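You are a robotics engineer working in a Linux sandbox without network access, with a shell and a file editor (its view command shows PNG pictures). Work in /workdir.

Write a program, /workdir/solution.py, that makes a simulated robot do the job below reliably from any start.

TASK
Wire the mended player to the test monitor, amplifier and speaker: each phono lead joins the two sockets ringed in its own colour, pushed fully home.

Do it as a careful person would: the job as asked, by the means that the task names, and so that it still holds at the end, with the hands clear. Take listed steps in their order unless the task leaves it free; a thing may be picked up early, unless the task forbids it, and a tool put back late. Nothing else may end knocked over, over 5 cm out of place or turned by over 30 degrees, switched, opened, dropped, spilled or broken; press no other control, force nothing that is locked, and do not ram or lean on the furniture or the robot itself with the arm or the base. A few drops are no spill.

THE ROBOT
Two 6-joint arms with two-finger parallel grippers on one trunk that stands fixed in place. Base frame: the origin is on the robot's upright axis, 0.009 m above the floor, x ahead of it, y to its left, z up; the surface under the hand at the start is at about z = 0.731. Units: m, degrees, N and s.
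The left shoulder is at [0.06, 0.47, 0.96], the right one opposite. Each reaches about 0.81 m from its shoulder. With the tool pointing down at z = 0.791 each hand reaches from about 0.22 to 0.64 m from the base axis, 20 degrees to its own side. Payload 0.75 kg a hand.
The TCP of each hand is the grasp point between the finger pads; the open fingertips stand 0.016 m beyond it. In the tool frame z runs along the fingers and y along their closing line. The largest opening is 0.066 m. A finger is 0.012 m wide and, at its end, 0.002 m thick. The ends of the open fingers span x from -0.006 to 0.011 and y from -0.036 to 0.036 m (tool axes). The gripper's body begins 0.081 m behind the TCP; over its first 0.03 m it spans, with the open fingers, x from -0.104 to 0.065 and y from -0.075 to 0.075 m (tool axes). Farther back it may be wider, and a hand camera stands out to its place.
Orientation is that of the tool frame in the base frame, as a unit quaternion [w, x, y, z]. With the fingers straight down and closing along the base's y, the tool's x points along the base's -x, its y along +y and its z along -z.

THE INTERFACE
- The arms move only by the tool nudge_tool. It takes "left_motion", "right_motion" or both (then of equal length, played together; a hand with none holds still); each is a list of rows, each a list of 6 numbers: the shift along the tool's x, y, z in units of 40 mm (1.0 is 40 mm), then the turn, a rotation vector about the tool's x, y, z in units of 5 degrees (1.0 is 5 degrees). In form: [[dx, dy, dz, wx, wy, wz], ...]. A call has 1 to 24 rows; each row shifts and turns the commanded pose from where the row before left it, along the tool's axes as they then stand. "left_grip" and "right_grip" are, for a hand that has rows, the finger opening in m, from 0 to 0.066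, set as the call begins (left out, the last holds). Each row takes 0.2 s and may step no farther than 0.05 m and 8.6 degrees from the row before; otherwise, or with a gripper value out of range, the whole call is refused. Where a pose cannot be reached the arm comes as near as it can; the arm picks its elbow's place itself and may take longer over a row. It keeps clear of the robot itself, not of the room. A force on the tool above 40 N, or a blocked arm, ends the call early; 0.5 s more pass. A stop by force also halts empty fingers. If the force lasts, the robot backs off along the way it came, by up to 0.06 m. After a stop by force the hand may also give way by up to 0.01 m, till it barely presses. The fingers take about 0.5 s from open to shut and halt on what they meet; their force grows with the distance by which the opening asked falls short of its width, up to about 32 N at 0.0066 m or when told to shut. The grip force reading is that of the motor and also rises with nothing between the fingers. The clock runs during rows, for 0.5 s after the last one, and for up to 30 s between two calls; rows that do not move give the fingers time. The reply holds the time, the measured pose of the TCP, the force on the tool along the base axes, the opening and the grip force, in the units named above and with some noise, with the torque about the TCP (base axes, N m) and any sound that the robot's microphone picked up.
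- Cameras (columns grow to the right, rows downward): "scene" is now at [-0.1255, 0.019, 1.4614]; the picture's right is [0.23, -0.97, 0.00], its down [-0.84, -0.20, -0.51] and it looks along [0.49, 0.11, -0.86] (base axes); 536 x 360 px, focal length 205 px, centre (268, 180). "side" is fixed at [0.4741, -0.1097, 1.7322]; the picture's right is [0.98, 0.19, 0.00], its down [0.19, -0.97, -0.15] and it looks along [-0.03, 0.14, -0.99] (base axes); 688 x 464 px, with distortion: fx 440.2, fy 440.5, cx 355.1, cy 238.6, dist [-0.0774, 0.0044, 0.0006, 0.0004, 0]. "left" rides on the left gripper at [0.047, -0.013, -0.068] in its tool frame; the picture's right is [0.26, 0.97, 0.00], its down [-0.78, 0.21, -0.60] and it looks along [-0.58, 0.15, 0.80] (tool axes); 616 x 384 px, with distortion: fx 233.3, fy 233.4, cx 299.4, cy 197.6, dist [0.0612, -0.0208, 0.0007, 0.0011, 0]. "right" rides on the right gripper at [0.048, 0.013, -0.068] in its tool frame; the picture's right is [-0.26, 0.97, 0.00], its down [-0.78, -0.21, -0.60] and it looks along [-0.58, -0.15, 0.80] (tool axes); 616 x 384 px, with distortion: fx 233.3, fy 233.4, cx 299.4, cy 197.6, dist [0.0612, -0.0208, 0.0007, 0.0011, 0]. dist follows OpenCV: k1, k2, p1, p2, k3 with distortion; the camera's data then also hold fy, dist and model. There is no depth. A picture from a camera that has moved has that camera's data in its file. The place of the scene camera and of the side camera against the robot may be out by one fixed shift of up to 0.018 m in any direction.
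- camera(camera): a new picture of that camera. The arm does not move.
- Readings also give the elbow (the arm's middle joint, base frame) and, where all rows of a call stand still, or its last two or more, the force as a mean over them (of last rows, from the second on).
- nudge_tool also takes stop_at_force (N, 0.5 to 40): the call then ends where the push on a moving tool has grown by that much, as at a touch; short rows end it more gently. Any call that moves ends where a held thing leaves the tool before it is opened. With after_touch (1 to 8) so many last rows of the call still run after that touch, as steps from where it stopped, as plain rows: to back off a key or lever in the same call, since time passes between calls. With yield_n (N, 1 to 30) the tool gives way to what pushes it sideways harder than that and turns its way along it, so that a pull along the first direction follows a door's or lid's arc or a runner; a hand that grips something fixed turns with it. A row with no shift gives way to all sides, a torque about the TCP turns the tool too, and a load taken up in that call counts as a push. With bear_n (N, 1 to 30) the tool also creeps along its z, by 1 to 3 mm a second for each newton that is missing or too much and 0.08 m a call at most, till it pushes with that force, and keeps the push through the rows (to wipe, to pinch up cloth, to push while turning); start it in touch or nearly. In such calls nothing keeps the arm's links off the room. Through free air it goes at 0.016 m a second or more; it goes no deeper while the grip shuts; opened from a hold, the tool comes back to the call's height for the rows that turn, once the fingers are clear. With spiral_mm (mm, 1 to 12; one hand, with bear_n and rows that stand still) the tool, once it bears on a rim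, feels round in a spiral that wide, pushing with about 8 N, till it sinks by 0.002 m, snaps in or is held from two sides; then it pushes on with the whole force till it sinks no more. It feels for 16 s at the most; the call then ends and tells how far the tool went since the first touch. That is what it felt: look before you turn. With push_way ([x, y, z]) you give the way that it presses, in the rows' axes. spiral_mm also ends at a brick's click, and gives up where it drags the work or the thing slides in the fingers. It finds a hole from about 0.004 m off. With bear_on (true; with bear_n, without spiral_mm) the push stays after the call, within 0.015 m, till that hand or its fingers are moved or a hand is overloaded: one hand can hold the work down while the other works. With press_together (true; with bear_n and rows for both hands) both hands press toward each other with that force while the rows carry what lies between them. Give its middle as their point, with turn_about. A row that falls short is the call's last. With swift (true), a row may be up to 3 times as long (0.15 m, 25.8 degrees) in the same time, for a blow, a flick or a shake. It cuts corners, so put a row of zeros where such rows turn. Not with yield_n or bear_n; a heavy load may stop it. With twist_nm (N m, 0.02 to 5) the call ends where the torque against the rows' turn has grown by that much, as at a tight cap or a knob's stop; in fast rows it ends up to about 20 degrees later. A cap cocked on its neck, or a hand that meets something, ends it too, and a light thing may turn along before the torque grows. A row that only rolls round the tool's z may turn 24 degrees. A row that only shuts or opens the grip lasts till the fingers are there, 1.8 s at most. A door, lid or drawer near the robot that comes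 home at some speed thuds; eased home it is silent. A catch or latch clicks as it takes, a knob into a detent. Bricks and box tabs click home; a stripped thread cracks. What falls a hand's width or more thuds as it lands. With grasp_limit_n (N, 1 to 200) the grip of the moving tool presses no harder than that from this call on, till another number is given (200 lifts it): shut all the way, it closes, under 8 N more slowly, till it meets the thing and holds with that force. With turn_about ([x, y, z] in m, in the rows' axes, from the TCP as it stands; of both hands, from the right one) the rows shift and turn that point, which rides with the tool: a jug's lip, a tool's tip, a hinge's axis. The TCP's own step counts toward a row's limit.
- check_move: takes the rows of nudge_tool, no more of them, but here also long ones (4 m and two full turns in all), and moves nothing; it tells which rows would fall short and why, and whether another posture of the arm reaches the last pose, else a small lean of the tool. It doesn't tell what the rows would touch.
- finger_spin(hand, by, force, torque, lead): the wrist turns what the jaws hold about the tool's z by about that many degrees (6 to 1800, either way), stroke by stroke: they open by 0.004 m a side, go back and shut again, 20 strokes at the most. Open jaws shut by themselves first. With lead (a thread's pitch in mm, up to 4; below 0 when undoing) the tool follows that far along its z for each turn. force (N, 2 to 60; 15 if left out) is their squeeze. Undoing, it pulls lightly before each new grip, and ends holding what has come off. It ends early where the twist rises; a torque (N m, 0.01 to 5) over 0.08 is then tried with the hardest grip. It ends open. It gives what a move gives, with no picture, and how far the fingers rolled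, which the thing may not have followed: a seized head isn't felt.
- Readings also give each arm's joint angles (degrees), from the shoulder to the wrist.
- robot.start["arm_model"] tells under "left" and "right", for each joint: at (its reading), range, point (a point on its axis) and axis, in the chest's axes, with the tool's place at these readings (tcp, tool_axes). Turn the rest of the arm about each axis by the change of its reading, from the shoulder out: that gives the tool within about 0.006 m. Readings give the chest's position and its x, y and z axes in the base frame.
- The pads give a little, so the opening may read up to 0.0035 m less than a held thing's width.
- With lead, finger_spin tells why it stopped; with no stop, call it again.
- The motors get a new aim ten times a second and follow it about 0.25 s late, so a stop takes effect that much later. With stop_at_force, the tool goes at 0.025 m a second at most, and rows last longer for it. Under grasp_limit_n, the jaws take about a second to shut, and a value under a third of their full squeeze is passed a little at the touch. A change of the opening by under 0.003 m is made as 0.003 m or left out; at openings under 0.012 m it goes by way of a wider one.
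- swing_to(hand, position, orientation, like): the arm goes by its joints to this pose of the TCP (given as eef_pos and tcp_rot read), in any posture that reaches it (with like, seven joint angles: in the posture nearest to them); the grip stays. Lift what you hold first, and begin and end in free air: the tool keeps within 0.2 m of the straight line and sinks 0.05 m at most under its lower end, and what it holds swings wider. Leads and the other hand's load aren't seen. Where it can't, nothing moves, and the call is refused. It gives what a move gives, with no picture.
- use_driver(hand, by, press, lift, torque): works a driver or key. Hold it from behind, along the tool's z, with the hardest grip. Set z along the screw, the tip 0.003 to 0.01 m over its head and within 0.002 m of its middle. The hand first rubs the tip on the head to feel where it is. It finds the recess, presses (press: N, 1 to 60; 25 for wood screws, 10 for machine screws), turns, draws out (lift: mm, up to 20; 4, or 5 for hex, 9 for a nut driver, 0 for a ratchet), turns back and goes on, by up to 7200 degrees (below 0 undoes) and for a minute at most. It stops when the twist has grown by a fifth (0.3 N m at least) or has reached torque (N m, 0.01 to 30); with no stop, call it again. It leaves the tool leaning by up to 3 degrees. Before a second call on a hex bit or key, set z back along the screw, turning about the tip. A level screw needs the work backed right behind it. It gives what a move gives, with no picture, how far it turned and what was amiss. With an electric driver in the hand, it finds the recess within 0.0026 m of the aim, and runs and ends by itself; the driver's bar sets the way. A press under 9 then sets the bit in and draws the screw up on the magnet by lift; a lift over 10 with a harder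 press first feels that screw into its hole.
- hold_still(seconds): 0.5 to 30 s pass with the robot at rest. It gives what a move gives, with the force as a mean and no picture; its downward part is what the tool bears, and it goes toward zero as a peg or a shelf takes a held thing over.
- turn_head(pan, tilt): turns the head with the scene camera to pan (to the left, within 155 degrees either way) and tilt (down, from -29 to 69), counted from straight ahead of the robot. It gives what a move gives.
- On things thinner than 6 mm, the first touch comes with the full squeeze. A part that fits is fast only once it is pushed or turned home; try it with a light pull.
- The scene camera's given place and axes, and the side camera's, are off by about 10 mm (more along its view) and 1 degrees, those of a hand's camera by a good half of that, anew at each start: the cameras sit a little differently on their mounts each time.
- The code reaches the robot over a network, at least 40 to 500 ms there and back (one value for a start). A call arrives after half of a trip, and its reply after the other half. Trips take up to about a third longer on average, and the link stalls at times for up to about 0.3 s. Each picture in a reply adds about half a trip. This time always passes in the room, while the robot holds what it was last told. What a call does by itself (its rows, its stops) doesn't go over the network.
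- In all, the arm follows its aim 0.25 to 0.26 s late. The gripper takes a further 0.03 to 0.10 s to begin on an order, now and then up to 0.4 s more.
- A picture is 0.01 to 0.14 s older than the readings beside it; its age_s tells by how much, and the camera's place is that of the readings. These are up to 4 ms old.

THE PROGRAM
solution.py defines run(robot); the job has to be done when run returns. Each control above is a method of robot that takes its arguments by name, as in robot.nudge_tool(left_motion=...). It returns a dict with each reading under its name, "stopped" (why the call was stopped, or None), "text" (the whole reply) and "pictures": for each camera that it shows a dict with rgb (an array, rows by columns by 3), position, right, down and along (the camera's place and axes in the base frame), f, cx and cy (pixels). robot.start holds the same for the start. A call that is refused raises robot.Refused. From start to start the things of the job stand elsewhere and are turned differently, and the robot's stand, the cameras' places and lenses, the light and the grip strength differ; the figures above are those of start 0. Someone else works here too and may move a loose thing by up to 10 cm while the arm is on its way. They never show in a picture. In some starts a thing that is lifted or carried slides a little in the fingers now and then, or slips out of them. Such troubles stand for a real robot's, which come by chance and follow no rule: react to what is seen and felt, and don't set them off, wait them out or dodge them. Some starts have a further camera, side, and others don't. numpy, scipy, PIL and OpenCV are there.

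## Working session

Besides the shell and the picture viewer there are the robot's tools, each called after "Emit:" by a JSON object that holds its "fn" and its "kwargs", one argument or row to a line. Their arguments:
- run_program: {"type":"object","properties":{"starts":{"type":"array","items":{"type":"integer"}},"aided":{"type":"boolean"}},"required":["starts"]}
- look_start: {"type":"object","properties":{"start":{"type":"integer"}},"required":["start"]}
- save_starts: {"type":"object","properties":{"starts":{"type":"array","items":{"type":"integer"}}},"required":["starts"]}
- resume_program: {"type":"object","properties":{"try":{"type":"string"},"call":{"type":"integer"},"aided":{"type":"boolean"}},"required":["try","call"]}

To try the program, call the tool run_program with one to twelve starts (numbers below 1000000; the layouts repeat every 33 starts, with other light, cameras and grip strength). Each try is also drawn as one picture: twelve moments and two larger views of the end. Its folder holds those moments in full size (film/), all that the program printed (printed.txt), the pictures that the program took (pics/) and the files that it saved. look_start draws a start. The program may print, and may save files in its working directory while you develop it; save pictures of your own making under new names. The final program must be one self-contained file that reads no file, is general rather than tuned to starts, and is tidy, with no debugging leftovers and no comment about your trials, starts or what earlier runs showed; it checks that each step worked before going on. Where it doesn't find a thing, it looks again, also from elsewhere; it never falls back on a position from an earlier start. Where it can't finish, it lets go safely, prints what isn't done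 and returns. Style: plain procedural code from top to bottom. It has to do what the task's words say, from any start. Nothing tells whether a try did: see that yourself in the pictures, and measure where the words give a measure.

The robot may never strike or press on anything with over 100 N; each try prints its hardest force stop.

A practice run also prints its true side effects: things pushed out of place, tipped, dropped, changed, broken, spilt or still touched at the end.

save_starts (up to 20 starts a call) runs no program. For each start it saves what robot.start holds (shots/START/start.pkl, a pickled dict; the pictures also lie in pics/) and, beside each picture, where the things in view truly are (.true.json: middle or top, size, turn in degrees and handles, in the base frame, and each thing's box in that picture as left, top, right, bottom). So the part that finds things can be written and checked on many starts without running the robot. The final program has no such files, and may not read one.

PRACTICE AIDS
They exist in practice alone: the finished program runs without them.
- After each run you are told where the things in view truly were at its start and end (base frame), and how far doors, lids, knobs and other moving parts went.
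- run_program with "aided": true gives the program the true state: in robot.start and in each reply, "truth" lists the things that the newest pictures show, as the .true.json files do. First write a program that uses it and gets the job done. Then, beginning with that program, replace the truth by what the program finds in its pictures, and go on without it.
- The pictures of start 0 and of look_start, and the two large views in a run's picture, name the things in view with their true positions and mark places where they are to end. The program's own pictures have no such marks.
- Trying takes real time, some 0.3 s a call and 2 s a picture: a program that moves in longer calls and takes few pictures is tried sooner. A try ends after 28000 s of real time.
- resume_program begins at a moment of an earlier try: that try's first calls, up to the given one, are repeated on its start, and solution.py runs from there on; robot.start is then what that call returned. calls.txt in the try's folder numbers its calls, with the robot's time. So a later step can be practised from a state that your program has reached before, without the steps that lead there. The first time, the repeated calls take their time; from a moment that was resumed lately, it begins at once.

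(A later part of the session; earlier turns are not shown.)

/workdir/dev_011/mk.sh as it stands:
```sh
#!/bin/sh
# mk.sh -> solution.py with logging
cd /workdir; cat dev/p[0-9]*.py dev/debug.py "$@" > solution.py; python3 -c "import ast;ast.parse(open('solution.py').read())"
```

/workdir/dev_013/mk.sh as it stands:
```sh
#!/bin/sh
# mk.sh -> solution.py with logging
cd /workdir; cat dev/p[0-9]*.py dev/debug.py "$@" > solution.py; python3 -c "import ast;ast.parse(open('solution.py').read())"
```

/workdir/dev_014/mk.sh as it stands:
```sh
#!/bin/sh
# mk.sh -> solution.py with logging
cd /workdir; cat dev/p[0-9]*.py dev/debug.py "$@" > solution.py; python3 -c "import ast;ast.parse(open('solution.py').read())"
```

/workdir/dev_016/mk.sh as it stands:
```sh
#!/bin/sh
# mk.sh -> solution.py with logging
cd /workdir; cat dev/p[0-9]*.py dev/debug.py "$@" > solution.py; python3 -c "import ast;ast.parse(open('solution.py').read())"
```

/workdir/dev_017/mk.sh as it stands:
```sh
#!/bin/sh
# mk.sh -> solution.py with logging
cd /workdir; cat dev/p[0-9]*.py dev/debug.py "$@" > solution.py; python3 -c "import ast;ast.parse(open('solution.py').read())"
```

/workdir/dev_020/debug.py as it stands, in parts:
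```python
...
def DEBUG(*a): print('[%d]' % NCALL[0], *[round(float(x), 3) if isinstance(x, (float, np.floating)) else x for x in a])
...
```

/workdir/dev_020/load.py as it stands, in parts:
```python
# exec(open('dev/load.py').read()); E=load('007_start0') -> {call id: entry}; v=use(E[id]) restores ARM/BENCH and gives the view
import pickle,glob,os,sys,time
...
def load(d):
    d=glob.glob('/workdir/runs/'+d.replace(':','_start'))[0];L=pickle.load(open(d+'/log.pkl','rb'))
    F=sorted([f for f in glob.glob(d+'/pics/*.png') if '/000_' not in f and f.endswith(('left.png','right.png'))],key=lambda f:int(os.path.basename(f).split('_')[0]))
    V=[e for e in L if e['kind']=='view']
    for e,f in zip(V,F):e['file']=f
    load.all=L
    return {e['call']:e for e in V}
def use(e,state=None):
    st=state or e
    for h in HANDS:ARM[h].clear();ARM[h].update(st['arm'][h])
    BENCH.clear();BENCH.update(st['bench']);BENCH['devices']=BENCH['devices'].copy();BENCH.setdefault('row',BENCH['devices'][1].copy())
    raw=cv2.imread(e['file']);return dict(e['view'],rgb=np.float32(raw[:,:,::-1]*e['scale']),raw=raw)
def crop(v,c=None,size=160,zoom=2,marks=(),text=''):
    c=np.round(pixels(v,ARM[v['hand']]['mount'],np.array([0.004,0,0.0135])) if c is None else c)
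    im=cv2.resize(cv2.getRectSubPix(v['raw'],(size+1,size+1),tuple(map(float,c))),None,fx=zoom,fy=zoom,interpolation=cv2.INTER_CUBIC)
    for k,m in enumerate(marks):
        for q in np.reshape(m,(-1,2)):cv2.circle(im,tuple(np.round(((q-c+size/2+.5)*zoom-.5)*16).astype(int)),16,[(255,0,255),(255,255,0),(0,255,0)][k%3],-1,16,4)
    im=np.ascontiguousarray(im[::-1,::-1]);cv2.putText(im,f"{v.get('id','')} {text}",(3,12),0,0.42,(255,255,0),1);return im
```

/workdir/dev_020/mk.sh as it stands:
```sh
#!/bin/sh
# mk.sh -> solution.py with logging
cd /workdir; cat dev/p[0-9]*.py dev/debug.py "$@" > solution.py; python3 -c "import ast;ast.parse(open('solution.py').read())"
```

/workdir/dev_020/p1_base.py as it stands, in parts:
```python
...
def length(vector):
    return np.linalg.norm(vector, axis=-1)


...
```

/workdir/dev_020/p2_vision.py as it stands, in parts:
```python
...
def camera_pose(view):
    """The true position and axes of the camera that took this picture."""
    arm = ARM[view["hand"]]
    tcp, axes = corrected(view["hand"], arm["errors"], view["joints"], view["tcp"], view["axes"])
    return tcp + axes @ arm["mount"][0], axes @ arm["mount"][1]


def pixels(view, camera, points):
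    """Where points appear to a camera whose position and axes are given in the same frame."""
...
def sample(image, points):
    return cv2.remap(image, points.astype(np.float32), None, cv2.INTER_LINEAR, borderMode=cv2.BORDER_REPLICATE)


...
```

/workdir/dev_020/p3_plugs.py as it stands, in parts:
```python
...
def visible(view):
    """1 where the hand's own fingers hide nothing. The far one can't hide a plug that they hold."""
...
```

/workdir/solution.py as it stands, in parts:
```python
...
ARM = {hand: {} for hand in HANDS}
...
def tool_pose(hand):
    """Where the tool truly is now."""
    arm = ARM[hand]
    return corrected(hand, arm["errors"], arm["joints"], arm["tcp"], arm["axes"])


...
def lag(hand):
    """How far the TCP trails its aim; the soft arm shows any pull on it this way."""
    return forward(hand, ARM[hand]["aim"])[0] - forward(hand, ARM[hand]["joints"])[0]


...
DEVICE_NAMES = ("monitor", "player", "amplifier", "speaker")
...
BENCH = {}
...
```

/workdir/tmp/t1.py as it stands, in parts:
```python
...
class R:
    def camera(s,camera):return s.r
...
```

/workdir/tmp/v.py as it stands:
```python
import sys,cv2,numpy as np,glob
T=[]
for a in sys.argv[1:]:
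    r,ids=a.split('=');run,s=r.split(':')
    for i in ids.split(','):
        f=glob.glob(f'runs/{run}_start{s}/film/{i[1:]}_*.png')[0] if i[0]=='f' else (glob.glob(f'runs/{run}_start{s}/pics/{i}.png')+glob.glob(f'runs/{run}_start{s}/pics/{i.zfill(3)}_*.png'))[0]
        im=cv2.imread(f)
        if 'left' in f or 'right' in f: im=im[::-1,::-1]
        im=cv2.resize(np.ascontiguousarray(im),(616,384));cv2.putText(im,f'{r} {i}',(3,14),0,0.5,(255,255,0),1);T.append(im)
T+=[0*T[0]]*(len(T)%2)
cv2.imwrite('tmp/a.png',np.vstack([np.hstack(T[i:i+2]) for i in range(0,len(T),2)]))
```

```bash
cd /workdir && cat > tmp/d1.py <<'E'
import glob,re,sys
for d in sorted(sum([glob.glob(f'runs/{r}_start*') for r in sys.argv[1:]],[]),key=lambda d:int(d.split('start')[1])%33):
    s=int(d.split('start')[1]);cur=None
    for l in open(d+'/printed.txt'):
        if 'DRAW' in l: cur=[];head=(re.search('left|right',l)[0],re.search('red|white|yellow|blue',l)[0])
        elif cur is not None and ' draw ' in l:
            v=[float(x) for x in re.findall(r'-?\d+\.?\d*',l.split('draw')[1])];cur.append(v)
        elif cur:
            print(d[5:8],s,'L',s%33,*head,' '.join('%.0f'%v[3] for v in cur));cur=None
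E
python3 tmp/d1.py 014 015 016 017 019 020; sed -n 1,20p dev/p2_vision.py; grep -n -A22 "^def top_view" dev/p3_plugs.py; grep -n -A10 "^def gap_to_devices" dev/p3_plugs.py
```

```text
017 35 L 2 left white 2 1 1 4 5 5 10 1 1 1
020 68 L 2 left white 2 3 3 3 6 6 10 0 1 1
019 69 L 3 left white 1 2 2 -0 0 1 1 0 0
017 37 L 4 right red 2 1 2 5 7 10 10 1 0 1
017 37 L 4 left white 7 13 14 13 14 15 15 17 22 27 30 11 25 -1 -1 -2
020 70 L 4 right red 1 0 2 4 4 9 12 8 0 0 -1
020 70 L 4 left white 8 14 14 16 13 16 17 18 24 28 30 15 25 -1 0 -0
020 72 L 6 left white 4 6 11 14 12 11 9 8 2 3 2
016 7 L 7 left white 9 16 17 18 21 17 18 19 20 25 31 34 4 11 12 11 -1 -0 -1
017 7 L 7 left white 10 18 17 19 19 20 19 19 20 30 34 36 4 12 12 0 -1 -1
020 73 L 7 left white 12 16 16 17 19 18 18 19 20 30 33 33 4 10 12 13 -0 -2 -1
017 41 L 8 left white 3 3 3 3 2 3 2 2 1
020 74 L 8 left white 4 3 3 2 3 3 3 2 3
014 11 L 11 left yellow 6 8 7 13 12 14 15 15 15 17 17 17 19 17 18 6 9 12 1 3
017 44 L 11 left yellow 5 8 7 13 12 15 14 14 13 15 15 10 10 11 1 0 -0
020 77 L 11 left yellow 7 9 7 10 13 14 16 15 16 16 15 14 13 12 7 1 0 2
016 13 L 13 right red 10 12 11 14 12 -0 1 2
017 13 L 13 right red 16 16 20 10 17 16 8 8 8 7 8 7 7 6 7 6 6 4
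017 13 L 13 right blue -1 -1 -2 -4 -2 -1 -1 -1 -1
020 79 L 13 right red 7 12 11 10 11 3 0 2
014 14 L 14 left white 2 4 4 9 6 14 26 2 2 2
019 80 L 14 left white 2 2 6 5 6 14 16 17 18 1 1 1
019 80 L 14 right red 0 -1 -2 -2 -1
014 16 L 16 left white 1 1 1 4 9 10 10 9 2 1 2
019 82 L 16 left white 1 -1 1 4 9 10 10 8 0 -0 1
016 17 L 17 left white 6 6 6
014 18 L 18 right blue 15 14 12 14 6 5 5
014 21 L 21 right red 7 10 12 13 18 18 18 20 -0 -1 -1
017 54 L 21 right red 9 10 12 14 17 20 20 22 -2 -1 -0
020 87 L 21 right red 7 10 10 13 16 19 18 -0 -1 -1
019 88 L 22 left white 3 2 4 2 2 2 2 2 2
014 24 L 24 left white 1 0 0 1 4 7 10 -0 1 2
020 90 L 24 left white 1 0 0 -0 5 8 8 -0 1 -0
016 26 L 26 right blue 4 4 4 3 8 10 10 15 14 15 18 15 16 16 16 2 2 0
017 26 L 26 right blue 4 5 5 2 8 4 6 14 15 18 17 18 18 19 18 18 2 2 1
020 92 L 26 right blue 3 3 4 4 6 6 7 12 14 15 15 15 16 16 17 16 2 1 -2
016 29 L 29 right red 1 1 4 7 11 9 12 15 14 15 15 16 16 16 17 1 0 0
017 29 L 29 right red 1 1 4 7 9 12 14 14 16 16 16 18 19 19 17 20 1 0 -1
017 64 L 31 right red 4 7 13 12 14 12 13 13 12 10 2 2 1
020 97 L 31 right red 2 4 6 7 5 8 7 8 10 6 -0 -1


# ---------------------------------------------------------------- pictures

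# The bench from left to right: each device's place along the row, its width and its height.
DEVICE_NAMES = ("monitor", "player", "amplifier", "speaker")
DEVICE_PLACE = np.array([0.235, 0.0, -0.255, -0.450])
DEVICE_WIDTH = np.array([0.170, 0.260, 0.220, 0.130])
DEVICE_HEIGHT = np.array([0.193, 0.069, 0.087, 0.203])
COLOURS = ("yellow", "white", "red", "blue")
# The sockets: colour, device and distance to the left of the middle of its front.
SOCKETS = range(8)
SOCKET_COLOUR = ("yellow", "yellow", "white", "red", "white", "red", "blue", "blue")
SOCKET_DEVICE = np.array([0, 1, 1, 1, 2, 2, 2, 3])
SOCKET_OFFSET = np.array([-0.035, 0.075, -0.015, -0.075, 0.070, 0.010, -0.070, 0.010])
SOCKET_HEIGHT, RING_RADIUS = 0.037, 0.0115
BENCH = {}


def take_picture(robot, hand):
294:def top_view(views):
295-    """Several pictures blended into one of the mat, with a pixel for each point of its grid."""
296-    grid = mat_grid(0.003)
297-    total, weights = 0 * grid, 1e-6
298-    for view in views:
299-        camera = camera_pose(view)
300-        spots, steepness = pixels(view, camera, grid), unit(camera[0] - grid)[..., 2]
301-        weight = (sample(visible(view), spots) * (steepness > 0.3) * steepness ** 4)[..., None]
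302-        total, weights = total + weight * sample(view["rgb"], spots), weights + weight
303-    return dict(rgb=np.float32(total / weights))
304-
305-
306-def sample_top(image, points):
307-    return sample(image, (points[..., 1::-1] - MAT_CORNER[::-1]) / MAT_STEP)
308-
309-
310-def cord_entry(top, plug):
311-    """Follow a plug's cord. Gives the place where it runs under a device, or None, and the free length."""
312-    image = thin_image(top, plug["colour"], 9).clip(0, 0.3)
313-    point, heading = plug["centre"] - 0.03 * plug["axis"], heading_of(-plug["axis"])
314-    turns, unseen = np.radians(np.arange(-30, 31, 5)), 0
315-    for run in np.arange(0.03, 0.3, 0.005):
316-        if gap_to_devices(point) < 0.001:
111:def gap_to_devices(points):
112-    """Level distance from the devices, which count as reaching back without end."""
113-    gaps = []
114-    for (x, y, yaw), width in zip(BENCH["devices"], DEVICE_WIDTH):
115-        local = (points - [x, y, 0]) @ about("z", yaw)
116-        gaps.append(np.hypot(np.maximum(-local[..., 0], 0), np.maximum(abs(local[..., 1]) - width / 2 - 0.02, 0)))
117-    return np.min(gaps, 0)
118-
119-
120-def mat_grid(height):
121-    """Points over the free part of the bench, at this height above it."""
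```

```bash
cd /workdir && cp solution.py solution_021.py
cat > dev/x_draw.py <<'E'


# ---- experiment: watch the draws, then stop
def WATCH(robot, hand, tag=''):
    r = robot.camera(camera='scene'); T = r.get('truth') or []
    S = TRUTH.setdefault('first', {})
    out = []
    for t in T:
        k = [n for n in DEVICE_NAMES if n in t['name']]
        if k:
            now = np.r_[np.array(t['centre']) * 1000, t['yaw'], t['tilt']]
            d = now - S.setdefault(k[0], now)
            if abs(d).max() > 1.5: out.append('%s%s' % (k[0][:3], d.round().astype(int).tolist()))
        elif TRUTH.get('colour', '?') + ' phono plug' == t['name']:
            out.append('P%s' % (np.array(t['centre']) * 1000).round().astype(int).tolist())
    DEBUG('  W', tag, 'tcp', (tool_pose(hand)[0] * 1000).round().astype(int).tolist(), 'lag', lag(hand) * 1000, 'F', ARM[hand]['force'], *out)
_drive = drive
def drive(robot, hand, *a, **k):
    ok = _drive(robot, hand, *a, **k)
    if TRUTH.get('watch'): WATCH(robot, hand)
    return ok
_dj = do_job
def do_job(robot, plugs, pick, target):
    if target:
        WATCH(robot, pick['hand'], 'END'); raise RuntimeError('done')
    TRUTH['colour'] = pick['plug']['colour']
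    WATCH(robot, pick['hand'], 'START'); DEBUG(' entry', pick['plug']['entry'] * 1000, pick['plug']['run'], BENCH['devices'].ravel() * np.tile([1000, 1000, 57.3], 4))
    _dj(robot, plugs, pick, target)
_do = draw_out
def draw_out(robot, hand, plug):
    TRUTH['watch'] = True; WATCH(robot, hand)
    r = _do(robot, hand, plug)
    TRUTH['watch'] = False
    return r
E
sh dev/mk.sh dev/x_draw.py
```

```text
(no output)
```

Emit:
{"fn": "run_program", "kwargs": {
  "starts": [1003,13,79,1034,11,92],
  "aided": true
}}

```text
start 1003: the program ran to its end; ended at 238 s after 115 calls; force stops 0; side effects: tv speaker tipped; picture: runs/022_start1003/film.png
truly, at the start (base frame, m): yellow phono lead middle [0.332, 0.154, 0.745]; yellow phono plug middle [0.322, 0.015, 0.748], turned 4.0 degrees; yellow phono plug middle [0.366, 0.019, 0.748], turned 1.0 degrees; white phono lead middle [0.438, 0.24, 0.745]; white phono plug middle [0.44, 0.101, 0.748], turned -169.0 degrees; white phono plug middle [0.483, 0.108, 0.748], turned 6.0 degrees; red phono lead middle [0.504, -0.282, 0.745]; red phono plug middle [0.43, -0.166, 0.748], turned 27.0 degrees; red phono plug middle [0.471, -0.146, 0.748], turned 23.0 degrees; blue phono lead middle [0.431, -0.293, 0.746]; blue phono plug middle [0.326, -0.199, 0.748], turned -141.0 degrees; blue phono plug middle [0.362, -0.174, 0.748], turned -143.0 degrees; test amplifier middle [0.623, -0.192, 0.786], turned -86.0 degrees; test monitor middle [0.583, 0.291, 0.839], turned -86.0 degrees; mended player middle [0.604, 0.062, 0.777], turned -86.0 degrees; test speaker middle [0.636, -0.382, 0.844], turned -86.0 degrees
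truly, at the end (base frame, m): yellow phono lead middle [0.332, 0.154, 0.745]; yellow phono plug middle [0.322, 0.015, 0.748], turned 4.0 degrees; yellow phono plug middle [0.366, 0.019, 0.748], turned 1.0 degrees; white phono lead middle [0.438, 0.24, 0.745]; white phono plug middle [0.44, 0.101, 0.748], turned -169.0 degrees; white phono plug middle [0.483, 0.108, 0.748], turned 6.0 degrees; red phono lead middle [0.411, -0.223, 0.752]; red phono plug middle [0.431, -0.219, 0.749], turned -125.0 degrees; red phono plug middle [0.388, -0.06, 0.751], turned 116.0 degrees; blue phono lead middle [0.433, -0.291, 0.746]; blue phono plug middle [0.326, -0.199, 0.749], turned -141.0 degrees; blue phono plug middle [0.362, -0.175, 0.749], turned -139.0 degrees; test monitor middle [0.583, 0.291, 0.839], turned -86.0 degrees; mended player middle [0.604, 0.062, 0.777], turned -86.0 degrees; test speaker middle [0.641, -0.543, 0.807], turned 26.0 degrees; test amplifier middle [0.623, -0.193, 0.786], turned -86.0 degrees

start 13: the program ran to its end; ended at 240 s after 125 calls; force stops 0; side effects: none; picture: runs/022_start13/film.png
truly, at the start (base frame, m): yellow phono lead middle [0.332, 0.154, 0.741]; yellow phono plug middle [0.322, 0.015, 0.745], turned 4.0 degrees; yellow phono plug middle [0.366, 0.019, 0.745], turned 1.0 degrees; white phono lead middle [0.438, 0.24, 0.741]; white phono plug middle [0.44, 0.101, 0.745], turned -169.0 degrees; white phono plug middle [0.483, 0.108, 0.745], turned 6.0 degrees; red phono lead middle [0.504, -0.282, 0.741]; red phono plug middle [0.43, -0.166, 0.744], turned 27.0 degrees; red phono plug middle [0.471, -0.146, 0.745], turned 23.0 degrees; blue phono lead middle [0.431, -0.293, 0.742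]; blue phono plug middle [0.326, -0.199, 0.745], turned -141.0 degrees; blue phono plug middle [0.362, -0.174, 0.745], turned -143.0 degrees; mended player middle [0.604, 0.062, 0.773], turned -86.0 degrees; test monitor middle [0.583, 0.291, 0.835], turned -86.0 degrees; test amplifier middle [0.623, -0.192, 0.782], turned -86.0 degrees
truly, at the end (base frame, m): yellow phono lead middle [0.332, 0.154, 0.741]; yellow phono plug middle [0.322, 0.015, 0.745], turned 4.0 degrees; yellow phono plug middle [0.366, 0.019, 0.745], turned 1.0 degrees; white phono lead middle [0.438, 0.24, 0.741]; white phono plug middle [0.44, 0.101, 0.745], turned -169.0 degrees; white phono plug middle [0.483, 0.108, 0.745], turned 6.0 degrees; red phono lead middle [0.385, -0.222, 0.749]; red phono plug middle [0.418, -0.177, 0.745], turned -143.0 degrees; red phono plug middle [0.343, -0.079, 0.746], turned 107.0 degrees; blue phono lead middle [0.43, -0.294, 0.742]; blue phono plug middle [0.326, -0.199, 0.745], turned -140.0 degrees; blue phono plug middle [0.363, -0.174, 0.745], turned -140.0 degrees; test monitor middle [0.583, 0.291, 0.835], turned -86.0 degrees; mended player middle [0.604, 0.062, 0.773], turned -86.0 degrees; test speaker middle [0.623, -0.392, 0.84], turned -75.0 degrees; test amplifier middle [0.623, -0.193, 0.782], turned -86.0 degrees

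start 79: the program ran to its end; ended at 236 s after 117 calls; force stops 0; side effects: tv speaker tipped; picture: runs/022_start79/film.png
truly, at the start (base frame, m): yellow phono lead middle [0.332, 0.154, 0.739]; yellow phono plug middle [0.322, 0.015, 0.742], turned 4.0 degrees; yellow phono plug middle [0.366, 0.019, 0.742], turned 1.0 degrees; white phono lead middle [0.438, 0.24, 0.739]; white phono plug middle [0.44, 0.101, 0.742], turned -169.0 degrees; white phono plug middle [0.483, 0.108, 0.742], turned 6.0 degrees; red phono lead middle [0.504, -0.282, 0.739]; red phono plug middle [0.43, -0.166, 0.742], turned 27.0 degrees; red phono plug middle [0.471, -0.146, 0.742], turned 23.0 degrees; blue phono lead middle [0.431, -0.293, 0.74]; blue phono plug middle [0.326, -0.199, 0.742], turned -141.0 degrees; blue phono plug middle [0.362, -0.174, 0.742], turned -143.0 degrees; test monitor middle [0.583, 0.291, 0.833], turned -86.0 degrees; mended player middle [0.604, 0.062, 0.771], turned -86.0 degrees; test amplifier middle [0.623, -0.192, 0.78], turned -86.0 degrees
truly, at the end (base frame, m): yellow phono lead middle [0.332, 0.154, 0.739]; yellow phono plug middle [0.322, 0.015, 0.742], turned 4.0 degrees; yellow phono plug middle [0.366, 0.019, 0.742], turned 1.0 degrees; white phono lead middle [0.438, 0.24, 0.739]; white phono plug middle [0.44, 0.101, 0.742], turned -169.0 degrees; white phono plug middle [0.483, 0.108, 0.742], turned 6.0 degrees; red phono lead middle [0.393, -0.241, 0.748]; red phono plug middle [0.435, -0.215, 0.743], turned -141.0 degrees; red phono plug middle [0.359, -0.112, 0.745], turned 132.0 degrees; blue phono lead middle [0.434, -0.291, 0.74]; blue phono plug middle [0.326, -0.199, 0.743], turned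 -141.0 degrees; blue phono plug middle [0.363, -0.175, 0.743], turned -138.0 degrees; test monitor middle [0.583, 0.291, 0.833], turned -86.0 degrees; mended player middle [0.604, 0.062, 0.771], turned -86.0 degrees; test speaker middle [0.654, -0.54, 0.801], turned 18.0 degrees; test amplifier middle [0.623, -0.193, 0.78], turned -86.0 degrees

start 1034: the program ran to its end; ended at 503 s after 202 calls; force stops 0; side effects: none; picture: runs/022_start1034/film.png
truly, at the start (base frame, m): yellow phono lead middle [0.495, 0.077, 0.735]; yellow phono plug middle [0.431, -0.046, 0.738], turned -20.0 degrees; yellow phono plug middle [0.473, -0.06, 0.738], turned -20.0 degrees; white phono lead middle [0.412, 0.253, 0.735]; white phono plug middle [0.4, 0.114, 0.738], turned -175.0 degrees; white phono plug middle [0.443, 0.117, 0.738], turned 0.0 degrees; red phono lead middle [0.396, -0.292, 0.735]; red phono plug middle [0.42, -0.156, 0.738], turned -22.0 degrees; red phono plug middle [0.462, -0.17, 0.738], turned 167.0 degrees; blue phono lead middle [0.436, -0.214, 0.739]; blue phono plug middle [0.337, -0.119, 0.738], turned -143.0 degrees; blue phono plug middle [0.373, -0.094, 0.738], turned -145.0 degrees; test monitor middle [0.572, 0.281, 0.829], turned -85.0 degrees; mended player middle [0.595, 0.052, 0.767], turned -85.0 degrees; test amplifier middle [0.615, -0.202, 0.776], turned -85.0 degrees; test speaker middle [0.629, -0.392, 0.834], turned -85.0 degrees
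truly, at the end (base frame, m): yellow phono lead middle [0.412, -0.026, 0.748]; yellow phono plug middle [0.372, 0.064, 0.742], turned -78.0 degrees; yellow phono plug middle [0.448, 0.011, 0.738], turned -148.0 degrees; white phono lead middle [0.412, 0.253, 0.735]; white phono plug middle [0.4, 0.114, 0.738], turned -175.0 degrees; white phono plug middle [0.443, 0.117, 0.738], turned 4.0 degrees; red phono lead middle [0.396, -0.292, 0.735]; red phono plug middle [0.42, -0.156, 0.738], turned -22.0 degrees; red phono plug middle [0.462, -0.17, 0.738], turned 167.0 degrees; blue phono lead middle [0.436, -0.214, 0.739]; blue phono plug middle [0.337, -0.119, 0.738], turned -143.0 degrees; blue phono plug middle [0.373, -0.094, 0.738], turned -145.0 degrees; mended player middle [0.584, 0.044, 0.767], turned -80.0 degrees; test amplifier middle [0.615, -0.202, 0.776], turned -85.0 degrees; test monitor middle [0.572, 0.281, 0.829], turned -85.0 degrees; test speaker middle [0.629, -0.392, 0.834], turned -85.0 degrees

start 11: the program ran to its end; ended at 482 s after 215 calls; force stops 0; side effects: none; picture: runs/022_start11/film.png
truly, at the start (base frame, m): yellow phono lead middle [0.495, 0.077, 0.735]; yellow phono plug middle [0.431, -0.046, 0.738], turned -20.0 degrees; yellow phono plug middle [0.473, -0.06, 0.738], turned -20.0 degrees; white phono lead middle [0.412, 0.253, 0.735]; white phono plug middle [0.4, 0.114, 0.738], turned -175.0 degrees; white phono plug middle [0.443, 0.117, 0.738], turned 0.0 degrees; red phono lead middle [0.396, -0.292, 0.735]; red phono plug middle [0.42, -0.156, 0.738], turned -22.0 degrees; red phono plug middle [0.462, -0.17, 0.738], turned 167.0 degrees; blue phono lead middle [0.436, -0.214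, 0.739]; blue phono plug middle [0.337, -0.119, 0.738], turned -143.0 degrees; blue phono plug middle [0.373, -0.094, 0.738], turned -145.0 degrees; mended player middle [0.595, 0.052, 0.767], turned -85.0 degrees; test monitor middle [0.572, 0.281, 0.829], turned -85.0 degrees; test amplifier middle [0.615, -0.202, 0.776], turned -85.0 degrees
truly, at the end (base frame, m): yellow phono lead middle [0.422, -0.04, 0.748]; yellow phono plug middle [0.371, 0.048, 0.742], turned -67.0 degrees; yellow phono plug middle [0.441, 0.037, 0.738], turned -179.0 degrees; white phono lead middle [0.412, 0.253, 0.735]; white phono plug middle [0.4, 0.114, 0.738], turned -175.0 degrees; white phono plug middle [0.443, 0.117, 0.738], turned 4.0 degrees; red phono lead middle [0.396, -0.292, 0.735]; red phono plug middle [0.42, -0.156, 0.738], turned -22.0 degrees; red phono plug middle [0.462, -0.17, 0.738], turned 167.0 degrees; blue phono lead middle [0.436, -0.214, 0.739]; blue phono plug middle [0.337, -0.119, 0.738], turned -143.0 degrees; blue phono plug middle [0.373, -0.094, 0.738], turned -145.0 degrees; mended player middle [0.584, 0.044, 0.767], turned -80.0 degrees; test amplifier middle [0.615, -0.202, 0.776], turned -85.0 degrees; test monitor middle [0.572, 0.281, 0.829], turned -85.0 degrees; test speaker middle [0.629, -0.392, 0.834], turned -85.0 degrees

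start 92: the program ran to its end; ended at 305 s after 153 calls; force stops 0; side effects: none; picture: runs/022_start92/film.png
truly, at the start (base frame, m): yellow phono lead middle [0.287, 0.361, 0.746]; yellow phono plug middle [0.307, 0.223, 0.749], turned 16.0 degrees; yellow phono plug middle [0.349, 0.236, 0.749], turned 13.0 degrees; white phono lead middle [0.438, 0.159, 0.746]; white phono plug middle [0.427, 0.02, 0.749], turned -174.0 degrees; white phono plug middle [0.471, 0.023, 0.749], turned 1.0 degrees; red phono lead middle [0.383, -0.16, 0.746]; red phono plug middle [0.313, -0.04, 0.749], turned 19.0 degrees; red phono plug middle [0.354, -0.024, 0.749], turned -155.0 degrees; blue phono lead middle [0.502, -0.343, 0.746]; blue phono plug middle [0.443, -0.217, 0.749], turned -163.0 degrees; blue phono plug middle [0.486, -0.204, 0.749], turned 16.0 degrees; test monitor middle [0.55, 0.355, 0.84], turned -71.0 degrees; mended player middle [0.601, 0.103, 0.778], turned -86.0 degrees; test amplifier middle [0.617, -0.151, 0.787], turned -86.0 degrees; test speaker middle [0.628, -0.341, 0.845], turned -86.0 degrees
truly, at the end (base frame, m): yellow phono lead middle [0.287, 0.361, 0.746]; yellow phono plug middle [0.307, 0.223, 0.749], turned 16.0 degrees; yellow phono plug middle [0.349, 0.236, 0.749], turned 13.0 degrees; white phono lead middle [0.438, 0.159, 0.746]; white phono plug middle [0.427, 0.02, 0.749], turned -174.0 degrees; white phono plug middle [0.471, 0.023, 0.749], turned 1.0 degrees; red phono lead middle [0.387, -0.16, 0.746]; red phono plug middle [0.313, -0.04, 0.749], turned -159.0 degrees; red phono plug middle [0.355, -0.027, 0.749], turned -157.0 degrees; blue phono lead middle [0.412, -0.416, 0.76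]; blue phono plug middle [0.387, -0.294, 0.753], turned -154.0 degrees; blue phono plug middle [0.432, -0.45, 0.75], turned 14.0 degrees; test speaker middle [0.62, -0.335, 0.845], turned -92.0 degrees; test monitor middle [0.55, 0.355, 0.84], turned -71.0 degrees; test amplifier middle [0.617, -0.151, 0.787], turned -86.0 degrees; blue cloth middle [0.496, 0.717, 0.764], its own corners [[0.629, 0.677, 0.744], [0.579, 0.749, 0.744], [0.428, 0.776, 0.744], [0.371, 0.628, 0.765]], 28% lying open
```

```bash
cd /workdir && cat > dev/w.sh <<'E'
#!/bin/sh
for a in "$@"; do echo "== $a"; grep -E " W |entry|=====" /workdir/runs/$(echo $a | sed 's/:/_start/')/printed.txt | sed -E 's/, /,/g; s/ +/ /g; s/\[ /[/g; s/ W / /; s/tcp //; s/ F \[[^]]*\]//; s/ q\[[^]]*\]//; s/^\[[0-9]+\]//'; done
E
sh dev/w.sh 022:1003 022:13 022:92 022:11
```

```text
== 022:1003
 START [297,-399,1000] lag [2.5 -1.4 -0. ] P[430,-166,748] P[471,-146,748]
 entry [537.1 -311.7 744.7] 0.17 [499.8 278.1 4.8 515.1 48.5 3.7 531.3 -206.3 3.5 542.9 -395.5 1.9]
 ===== right 0/0/-10 c1.1 ('red',[472.0,-155.0],112) -> DRAW
 [472,-161,800] lag [-2.5 6.1 6.5] P[430,-166,748] P[474,-152,789]
 [470,-317,894] lag [1.5 0.8 6. ] P[430,-166,748] P[476,-308,887]
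 [463,-318,909] lag [3.7 1.3 10.2] P[430,-166,748] P[468,-308,902]
 [458,-318,927] lag [4.1 1.5 12. ] P[430,-166,749] P[464,-309,919]
 [455,-322,948] lag [2.8 4.4 10.4] P[429,-168,749] P[461,-312,940] spe[-4,-25,7,7,10]
 [451,-323,971] lag [2.6 5.5 7.4] P[426,-169,749] P[457,-313,963] spe[1,-51,14,7,23]
 [447,-317,997] lag [1.7 -0.4 0.4] P[441,-211,749] P[453,-307,989] spe[5,-161,-37,112,90]
 [442,-317,1016] lag [1.9 -0.9 1.5] P[441,-211,749] P[448,-306,1008] spe[5,-161,-37,112,90]
 [438,-318,1035] lag [1.8 -0.5 1.7] P[441,-211,749] P[443,-307,1027] spe[5,-161,-37,112,90]
 [456,-317,955] lag [2. 0.4 3.6] P[442,-211,749] P[461,-307,947] spe[5,-161,-37,112,90]
 END [298,-399,1000] lag [1.8 -0.8 -0.1] P[431,-219,749] P[388,-60,751] spe[5,-161,-37,112,90]
== 022:13
 START [296,-401,998] lag [4. 1.2 1.9] P[430,-166,744] P[471,-146,745]
 entry [517.6 -318.4 746.7] 0.17 [489.6 272. 4.1 501.2 42.2 2.5 512.5 -212.5 2.4 521.4 -401.2 2.6]
 ===== right 0/0/-10 c1.2 ('red',[455.0,-161.0],111) -> DRAW
 [455,-167,803] lag [1.3 10.1 13.5] P[430,-166,744] P[474,-152,787]
 [448,-324,892] lag [3.1 3.1 10.7] P[430,-166,744] P[475,-310,878]
 [442,-324,907] lag [5.4 2.6 14.4] P[430,-166,744] P[467,-310,894]
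 [437,-324,926] lag [5.2 2.5 15.1] P[430,-166,745] P[463,-310,912]
 [432,-327,944] lag [6.2 5.8 16.8] P[430,-168,745] P[458,-313,930] spe[-6,-20,6,7,7]
 [430,-321,974] lag [4.1 -0.5 6.4] P[430,-166,745] P[455,-307,960] spe[-10,-7,0,8,0]
 [426,-324,987] lag [2.7 1.9 12.7] P[430,-166,745] P[452,-310,974] spe[-11,-9,0,9,0]
 [420,-324,1012] lag [4.4 1.7 7.5] P[431,-173,745] P[445,-309,999] spe[-13,-10,0,11,0]
 [416,-322,1034] lag [4. -0.2 5. ] P[430,-173,745] P[441,-308,1020] spe[-13,-10,0,11,0]
 [412,-323,1052] lag [4.1 0.1 6.3] P[429,-173,745] P[437,-308,1039] spe[-13,-10,0,11,0]
 [407,-321,1073] lag [4.5 -1.9 5.3] P[428,-173,745] P[431,-306,1060] spe[-13,-10,0,11,0]
 [426,-324,992] lag [3.2 1.4 8.1] P[431,-173,745] P[451,-309,978] spe[-13,-10,0,11,0]
 END [295,-401,997] lag [4.9 1.3 3.1] P[418,-177,745] P[343,-79,746] spe[-13,-10,0,11,0]
== 022:92
 START [297,-400,1000] lag [2.7 0. 0.2] P[443,-217,749] P[486,-204,749]
 entry [544.3 -431. 749.4] 0.275 [469.3 327.1 19.3 511.4 97.6 3.7 527.7 -156.9 3.7 540.3 -346.5 2.9]
 ===== right 43/-20/0 c0.3 ('blue',[444.0,-219.0],107) -> DRAW
 [443,-231,806] lag [1.7 -2.9 2. ] P[444,-219,797] P[486,-204,749]
 [476,-432,903] lag [2. -2.9 2.8] P[485,-431,890] P[487,-204,750]
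 [471,-433,922] lag [2.7 -3. 3.1] P[480,-432,909] P[488,-204,750]
 [466,-434,940] lag [3.4 -1.8 4.5] P[476,-433,928] P[490,-203,750]
 [461,-434,957] lag [4.1 -2.2 6.5] P[471,-433,945] P[491,-203,750]
 [459,-434,980] lag [1.7 -2.4 3. ] P[469,-433,968] P[493,-202,750]
 [453,-435,994] lag [3. -1.8 8.5] P[464,-434,982] P[494,-202,750]
 [449,-435,1014] lag [2.9 -2. 8.2] P[459,-434,1006] P[495,-202,750] spe[-2,2,0,-2,0]
 [444,-435,1030] lag [3.2 -2.4 11.6] P[453,-434,1024] P[496,-202,750] spe[-3,3,0,-3,0]
 [438,-435,1046] lag [4.3 -3.1 15.3] P[447,-434,1040] P[504,-202,750] spe[-6,6,0,-6,0]
 [434,-435,1067] lag [3.9 -2.9 13.6] P[443,-434,1061] P[510,-221,750] spe[-6,6,0,-6,0]
 [429,-434,1085] lag [4.3 -3.8 14.9] P[438,-434,1080] P[513,-239,750] spe[-6,6,0,-6,0]
 [426,-436,1105] lag [3. -2.9 14.8] P[436,-435,1099] P[515,-256,751] spe[-7,6,0,-6,0]
 [422,-436,1123] lag [2.8 -2.8 16.6] P[431,-435,1118] P[524,-274,751] spe[-7,6,0,-6,0]
 [418,-437,1145] lag [2. -2.1 13.4] P[428,-436,1140] P[525,-296,751] spe[-7,6,0,-6,0]
 [415,-437,1160] lag [0.6 -2.2 17.9] P[425,-436,1156] P[524,-310,751] spe[-7,6,1,-6,0]
 [410,-438,1182] lag [1.5 -1.9 15.8] P[419,-437,1178] P[523,-332,751] spe[-7,6,0,-6,0]
 [406,-440,1201] lag [0.9 0.3 15.9] P[416,-440,1197] P[521,-353,753] spe[-7,6,0,-6,0]
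 [398,-440,1235] lag [4.2 -0.2 1.4] P[408,-439,1232] P[444,-472,761]
 [394,-444,1255] lag [3.6 3.2 0.8] P[404,-443,1252] P[440,-454,772]
 [389,-442,1274] lag [4.5 0.9 1.3] P[399,-441,1271] P[435,-443,791]
 [409,-444,1191] lag [1.7 3.8 6.7] P[419,-443,1186] P[439,-445,750] spe[-8,6,0,-6,0]
 END [355,-378,889] lag [0.5 -1.8 1.2] P[387,-294,753] P[432,-450,750] spe[-8,6,0,-6,0]
== 022:11
 START [394,101,891] lag [1.2 -1. -0.9] P[431,-46,738] P[473,-60,738]
 entry [497.6 153. 739.2] 0.21 [484.4 271.8 5.9 504.4 42.8 4.4 523.6 -211.5 4.5 538.2 -400.1 5. ]
 ===== left 30/20/10 c1.5 ('yellow',[430.0,-45.0],-109) -> DRAW
 [429,-34,794] lag [0.5 -4.5 8.2] P[433,-42,776] P[473,-60,738]
 [430,150,892] lag [2. -2.6 2.7] P[436,147,873] P[473,-60,738]
 [427,151,910] lag [0.6 -3.4 4.6] P[433,147,892] P[473,-60,738]
 [424,152,928] lag [-0.8 -5.2 5.8] P[430,148,912] P[473,-60,738]
 [418,152,947] lag [0.5 -4.8 6.5] P[425,147,932] P[473,-60,738]
 [414,154,964] lag [-0.3 -7. 9.1] P[421,149,949] P[473,-62,738]
 [410,153,984] lag [-1.1 -7. 8.2] P[418,148,969] P[474,-62,738] pla[-2,-2,0,1,0]
 [404,153,999] lag [1.2 -7. 13. ] P[411,147,984] P[475,-63,738] pla[-10,-8,1,5,1]
 [400,154,1016] lag [0.3 -7.9 15.1] P[408,148,1002] P[481,-52,739] pla[-10,-8,1,5,1]
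 [394,151,1039] lag [1.5 -5.8 12.3] P[402,145,1024] P[491,-29,740] pla[-11,-8,0,5,1]
 [392,151,1058] lag [-0.3 -6. 12.3] P[399,144,1044] P[485,-6,739] pla[-10,-8,1,5,1]
 [386,152,1078] lag [0.7 -7. 12.4] P[394,145,1064] P[487,10,739] pla[-10,-8,2,5,2]
 [382,152,1096] lag [0.4 -7.4 13.4] P[390,144,1083] P[483,28,740] pla[-10,-8,2,5,2]
 [377,149,1117] lag [0.8 -5.5 11.9] P[385,142,1104] P[480,40,741] pla[-10,-8,2,5,1]
 [372,148,1139] lag [1.3 -5. 9.7] P[380,141,1126] P[482,40,740] pla[-11,-8,0,5,0]
 [367,147,1159] lag [1.6 -3.6 9.3] P[375,139,1146] P[483,42,741]
 [361,147,1188] lag [3.3 -4.1 -0.3] P[369,138,1176] P[451,28,755]
 [356,146,1208] lag [3.8 -3.3 -0.7] P[364,137,1196] P[445,36,754]
 [352,145,1228] lag [4. -3.1 -1.6] P[360,136,1217] P[437,54,757]
 [371,146,1146] lag [2.6 -2.1 2.6] P[379,138,1133] P[436,41,744] pla[-11,-8,0,5,0]
 END [393,-98,886] lag [2.8 -1.6 3.7] P[371,48,742] P[441,37,738] pla[-11,-8,0,5,0]
```

```bash
cd /workdir && cat > tmp/d2.py <<'E'
exec(open('dev/load.py').read())
T=[]
for r,dev in [a.split('=') for a in sys.argv[1:]]:
    dev=int(dev);E=load(r);ids=sorted(E)
    call=int([l for l in open('runs/'+r.replace(':','_start')+'/printed.txt') if '=====' in l][0][1:].split(']')[0])
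    ids=[i for i in ids if i<call];st=E[ids[-1]]
    best=[]
    for i in ids:
        v=use(E[i],st);x,y,yaw=BENCH['devices'][dev];c=np.array([x,y,BENCH['table']]);cam=camera_pose(v)
        p=pixels(v,cam,c)
        if 60<p[0]<556 and 30<p[1]<354 and sample(visible(v),p[None])[0]>0.5 and (c-cam[0])@cam[1][:,2]>0: best.append((length(c-cam[0]),i,p))
    for d,i,p in (sorted(best)*3)[:3]:
        T.append(crop(use(E[i],st),p,200,2,text=r))
cv2.imwrite('tmp/a.png',np.vstack([np.hstack(T[i:i+3]) for i in range(0,len(T),3)]))
E
rm -f tmp/a.png; python3 tmp/d2.py 022:1003=3 022:92=3
```

```text
Traceback (most recent call last):
  File "/workdir/tmp/d2.py", line 11, in <module>
    if 60<p[0]<556 and 30<p[1]<354 and sample(visible(v),p[None])[0]>0.5 and (c-cam[0])@cam[1][:,2]>0: best.append((length(c-cam[0]),i,p))
                                       ~~~~~~^^^^^^^^^^^^^^^^^^^^
  File "<string>", line 64, in sample
cv2.error: OpenCV(4.12.0) /io/opencv/modules/imgproc/src/imgwarp.cpp:1821: error: (-215:Assertion failed) ((map1.type() == CV_32FC2 || map1.type() == CV_16SC2) && map2.empty()) || (map1.type() == CV_32FC1 && map2.type() == CV_32FC1) in function 'remap'
```

View /workdir/tmp/a.png

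```text
The path /workdir/tmp/a.png does not exist. Please provide a valid path.
```

```bash
cd /workdir && sed -i 's/sample(visible(v),p\[None\])\[0\]/visible(v)[int(p[1]),int(p[0])]/' tmp/d2.py; rm -f tmp/a.png; python3 tmp/d2.py 022:1003=3 022:92=3
```

```text
(no output)
```

View /workdir/tmp/a.png

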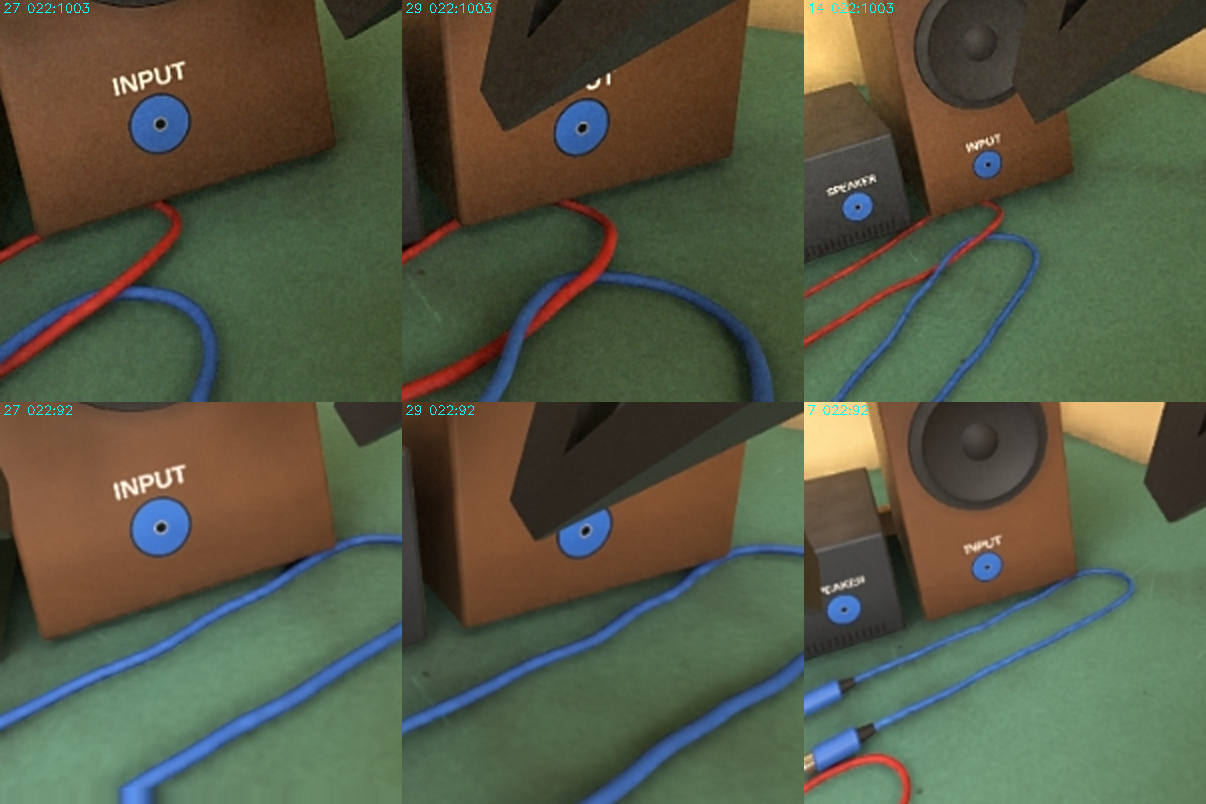

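```bash
cd /workdir && sed -n 50,135p runs/021_start1034/calls.txt | awk '{printf "%s%s ", substr($4,1,1), int($2)}'; echo; ls runs/021_start1034/pics | grep png | sort -n | sed -n 24,62p | sed 's/.png//' | tr '\n' ' '; ls runs/021_start1034/film runs/021_start1021/film | tr '\n' ' '
```

```text
n137 c138 n142 c142 n146 c146 n152 c152 n161 n166 c166 n170 c171 n175 c175 n181 c181 n193 c193 n197 c197 n201 c201 n206 c207 n210 c211 n215 c215 n225 n231 n233 n234 c234 n236 n238 n240 c240 n242 n243 n245 n247 n248 c249 n251 n253 c253 n258 n260 n262 n264 n266 n268 n270 n273 n275 n277 n279 n281 n283 n285 n287 n289 n291 n295 n300 n302 n304 n306 n308 n314 n319 n320 c321 n325 c325 n330 c331 n335 c336 n339 c339 n347 n352 c352 n356 
066_left 070_left 072_left 075_left 077_left 081_right 084_right 086_right 089_right 092_right 094_right 096_right 099_right 101_right 103_right 109_left 114_left 120_left 124_left 155_left 157_left 159_left 161_left 164_left 167_right 170_right 173_right 175_right 177_right 180_right 183_left 185_left 188_left 190_left 193_left 195_left 197_left 199_left 201_left runs/021_start1021/film: 00_0s.png 01_64s.png 02_166s.png 03_260s.png 04_527s.png 05_823s.png 06_1131s.png 07_1395s.png 08_1902s.png 09_2339s.png 10_3039s.png 11_3351s.png  runs/021_start1034/film: 00_0s.png 01_82s.png 02_147s.png 03_319s.png 04_645s.png 05_890s.png 06_1220s.png 07_1519s.png 08_2081s.png 09_2855s.png 10_3169s.png 11_3546s.png 
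```

View /workdir/runs/021_start1021/film.png

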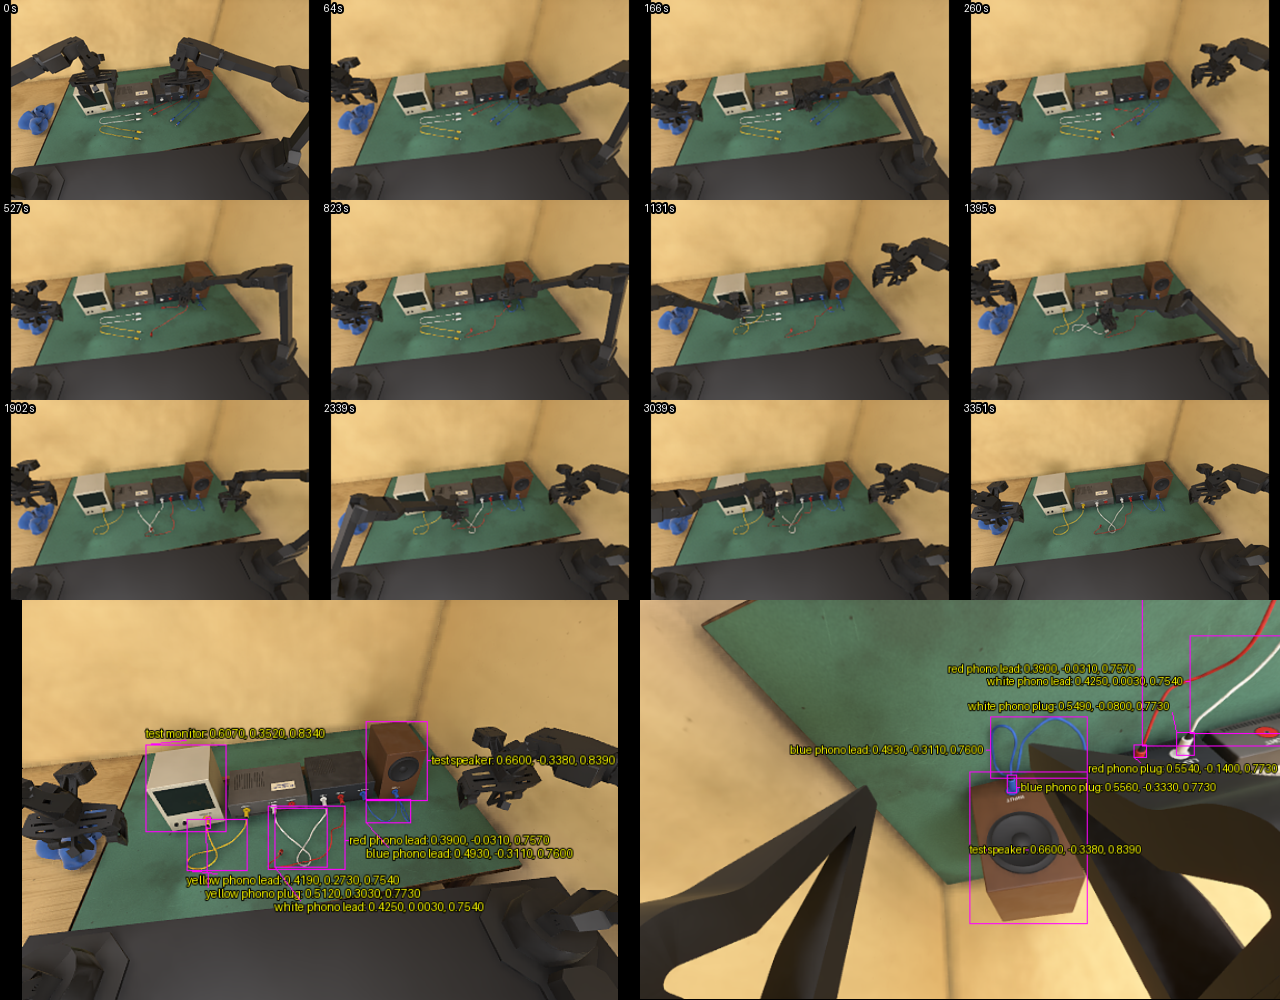

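```bash
cd /workdir && cat > tmp/d3.py <<'E'
import sys,glob,json,os,numpy as np
d='runs/'+sys.argv[1].replace(':','_start')
F=sorted([f for f in glob.glob(d+'/pics/*.json') if '/000_' not in f],key=lambda f:int(os.path.basename(f).split('_')[0]))
C=[l.split() for l in open(d+'/calls.txt')];C=[c for c in C if c[3]=='camera']
last=None
for f,c in zip(F,C):
    j=json.load(open(f));p=np.array(j['position'])
    if float(c[1])>float(sys.argv[2]) and p[2]<float(sys.argv[3]):
        print(('\n%ss '%c[1] if last is None or float(c[1])-last>30 else '')+os.path.basename(f)[:-5].replace('_left','L').replace('_right','R')+'(%d,%d,%d)'%tuple(p*1000),end=' ');last=float(c[1])
E
python3 tmp/d3.py 021:1021 1350 0.89
```

```text
1353.3s 786L(413,65,841) 
1391.1s 800R(356,-23,847) 805R(354,-15,824) 812R(353,-17,811) 815R(352,-16,853) 
1511.4s 857R(288,-20,823) 862R(297,-19,811) 869R(296,-20,797) 872R(295,-18,843) 877R(421,-93,872) 880R(424,-94,808) 884R(426,-68,809) 
1606.4s 926R(416,-71,850) 
1698.9s 961R(442,-178,818) 967R(447,-180,803) 976R(447,-177,790) 981R(445,-178,831) 
1756.5s 996R(382,-166,823) 1000R(385,-165,798) 1006R(384,-165,784) 1009R(383,-168,828) 1016R(429,-151,873) 1019R(433,-155,809) 1024R(433,-128,814) 
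1835.7s 1056R(422,-129,850) 1067L(280,40,822) 
1960.4s 1101L(269,16,829) 1105L(281,14,817) 1109L(285,13,799) 1112L(286,9,841) 
2008.0s 1130L(314,8,821) 
2048.1s 1145L(301,98,825) 
2144.6s 1179L(299,45,843) 1183L(315,48,834) 1187L(315,50,818) 1191L(313,49,865) 
2194.1s 1208L(366,24,822) 
2233.8s 1224L(346,116,821) 
2325.3s 1257L(346,66,841) 1261L(360,71,832) 1267L(364,72,815) 1271L(365,72,858) 
2374.2s 1287L(402,43,822) 
2414.9s 1303L(417,195,821) 
2559.1s 1360R(455,-454,870) 1366R(462,-185,851) 1369L(444,120,849) 1371L(441,184,847) 
2679.1s 1407L(364,94,823) 1412L(380,97,818) 1417L(380,95,804) 1420L(381,96,848) 
2729.8s 1438L(292,16,824) 
2827.4s 1472L(271,46,825) 1476L(287,50,818) 1480L(287,50,803) 1483L(288,48,845) 
2873.8s 1499L(336,10,820) 
2913.6s 1515L(321,110,809) 
3006.1s 1547L(439,82,872) 1552L(462,85,834) 1558L(459,85,819) 1561L(461,85,860) 
3055.3s 1577L(386,46,822) 
3145.8s 1610L(351,89,823) 1614L(366,94,819) 1619L(358,93,810) 1624L(363,89,852) 
3196.7s 1641L(278,26,821) 
3293.6s 1674L(387,85,869) 1679L(408,91,835) 1686L(408,89,818) 1689L(409,88,861) 
3343.1s 1704L(318,15,820) 
```

```bash
cd /workdir && rm -f tmp/a.png; python3 tmp/v.py 021:1021=1101,1179,1257,1610 021:1034=155,161; python3 - <<'E'
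C=[l.split() for l in open('runs/021_start1021/calls.txt')]
print(' '.join(c[3][0]+'%d'%float(c[1]) for c in C if 2135<float(c[1])<2200))
E
```

```text
n2140 n2143 n2144 c2144 n2146 n2148 n2149 c2149 n2150 n2152 n2153 c2154 n2155 n2156 n2158 c2158 n2160 n2161 n2163 n2165 n2167 n2168 n2170 n2176 n2178 n2179 c2179 n2183 c2183 n2189 n2192 n2193 c2194 n2199
```

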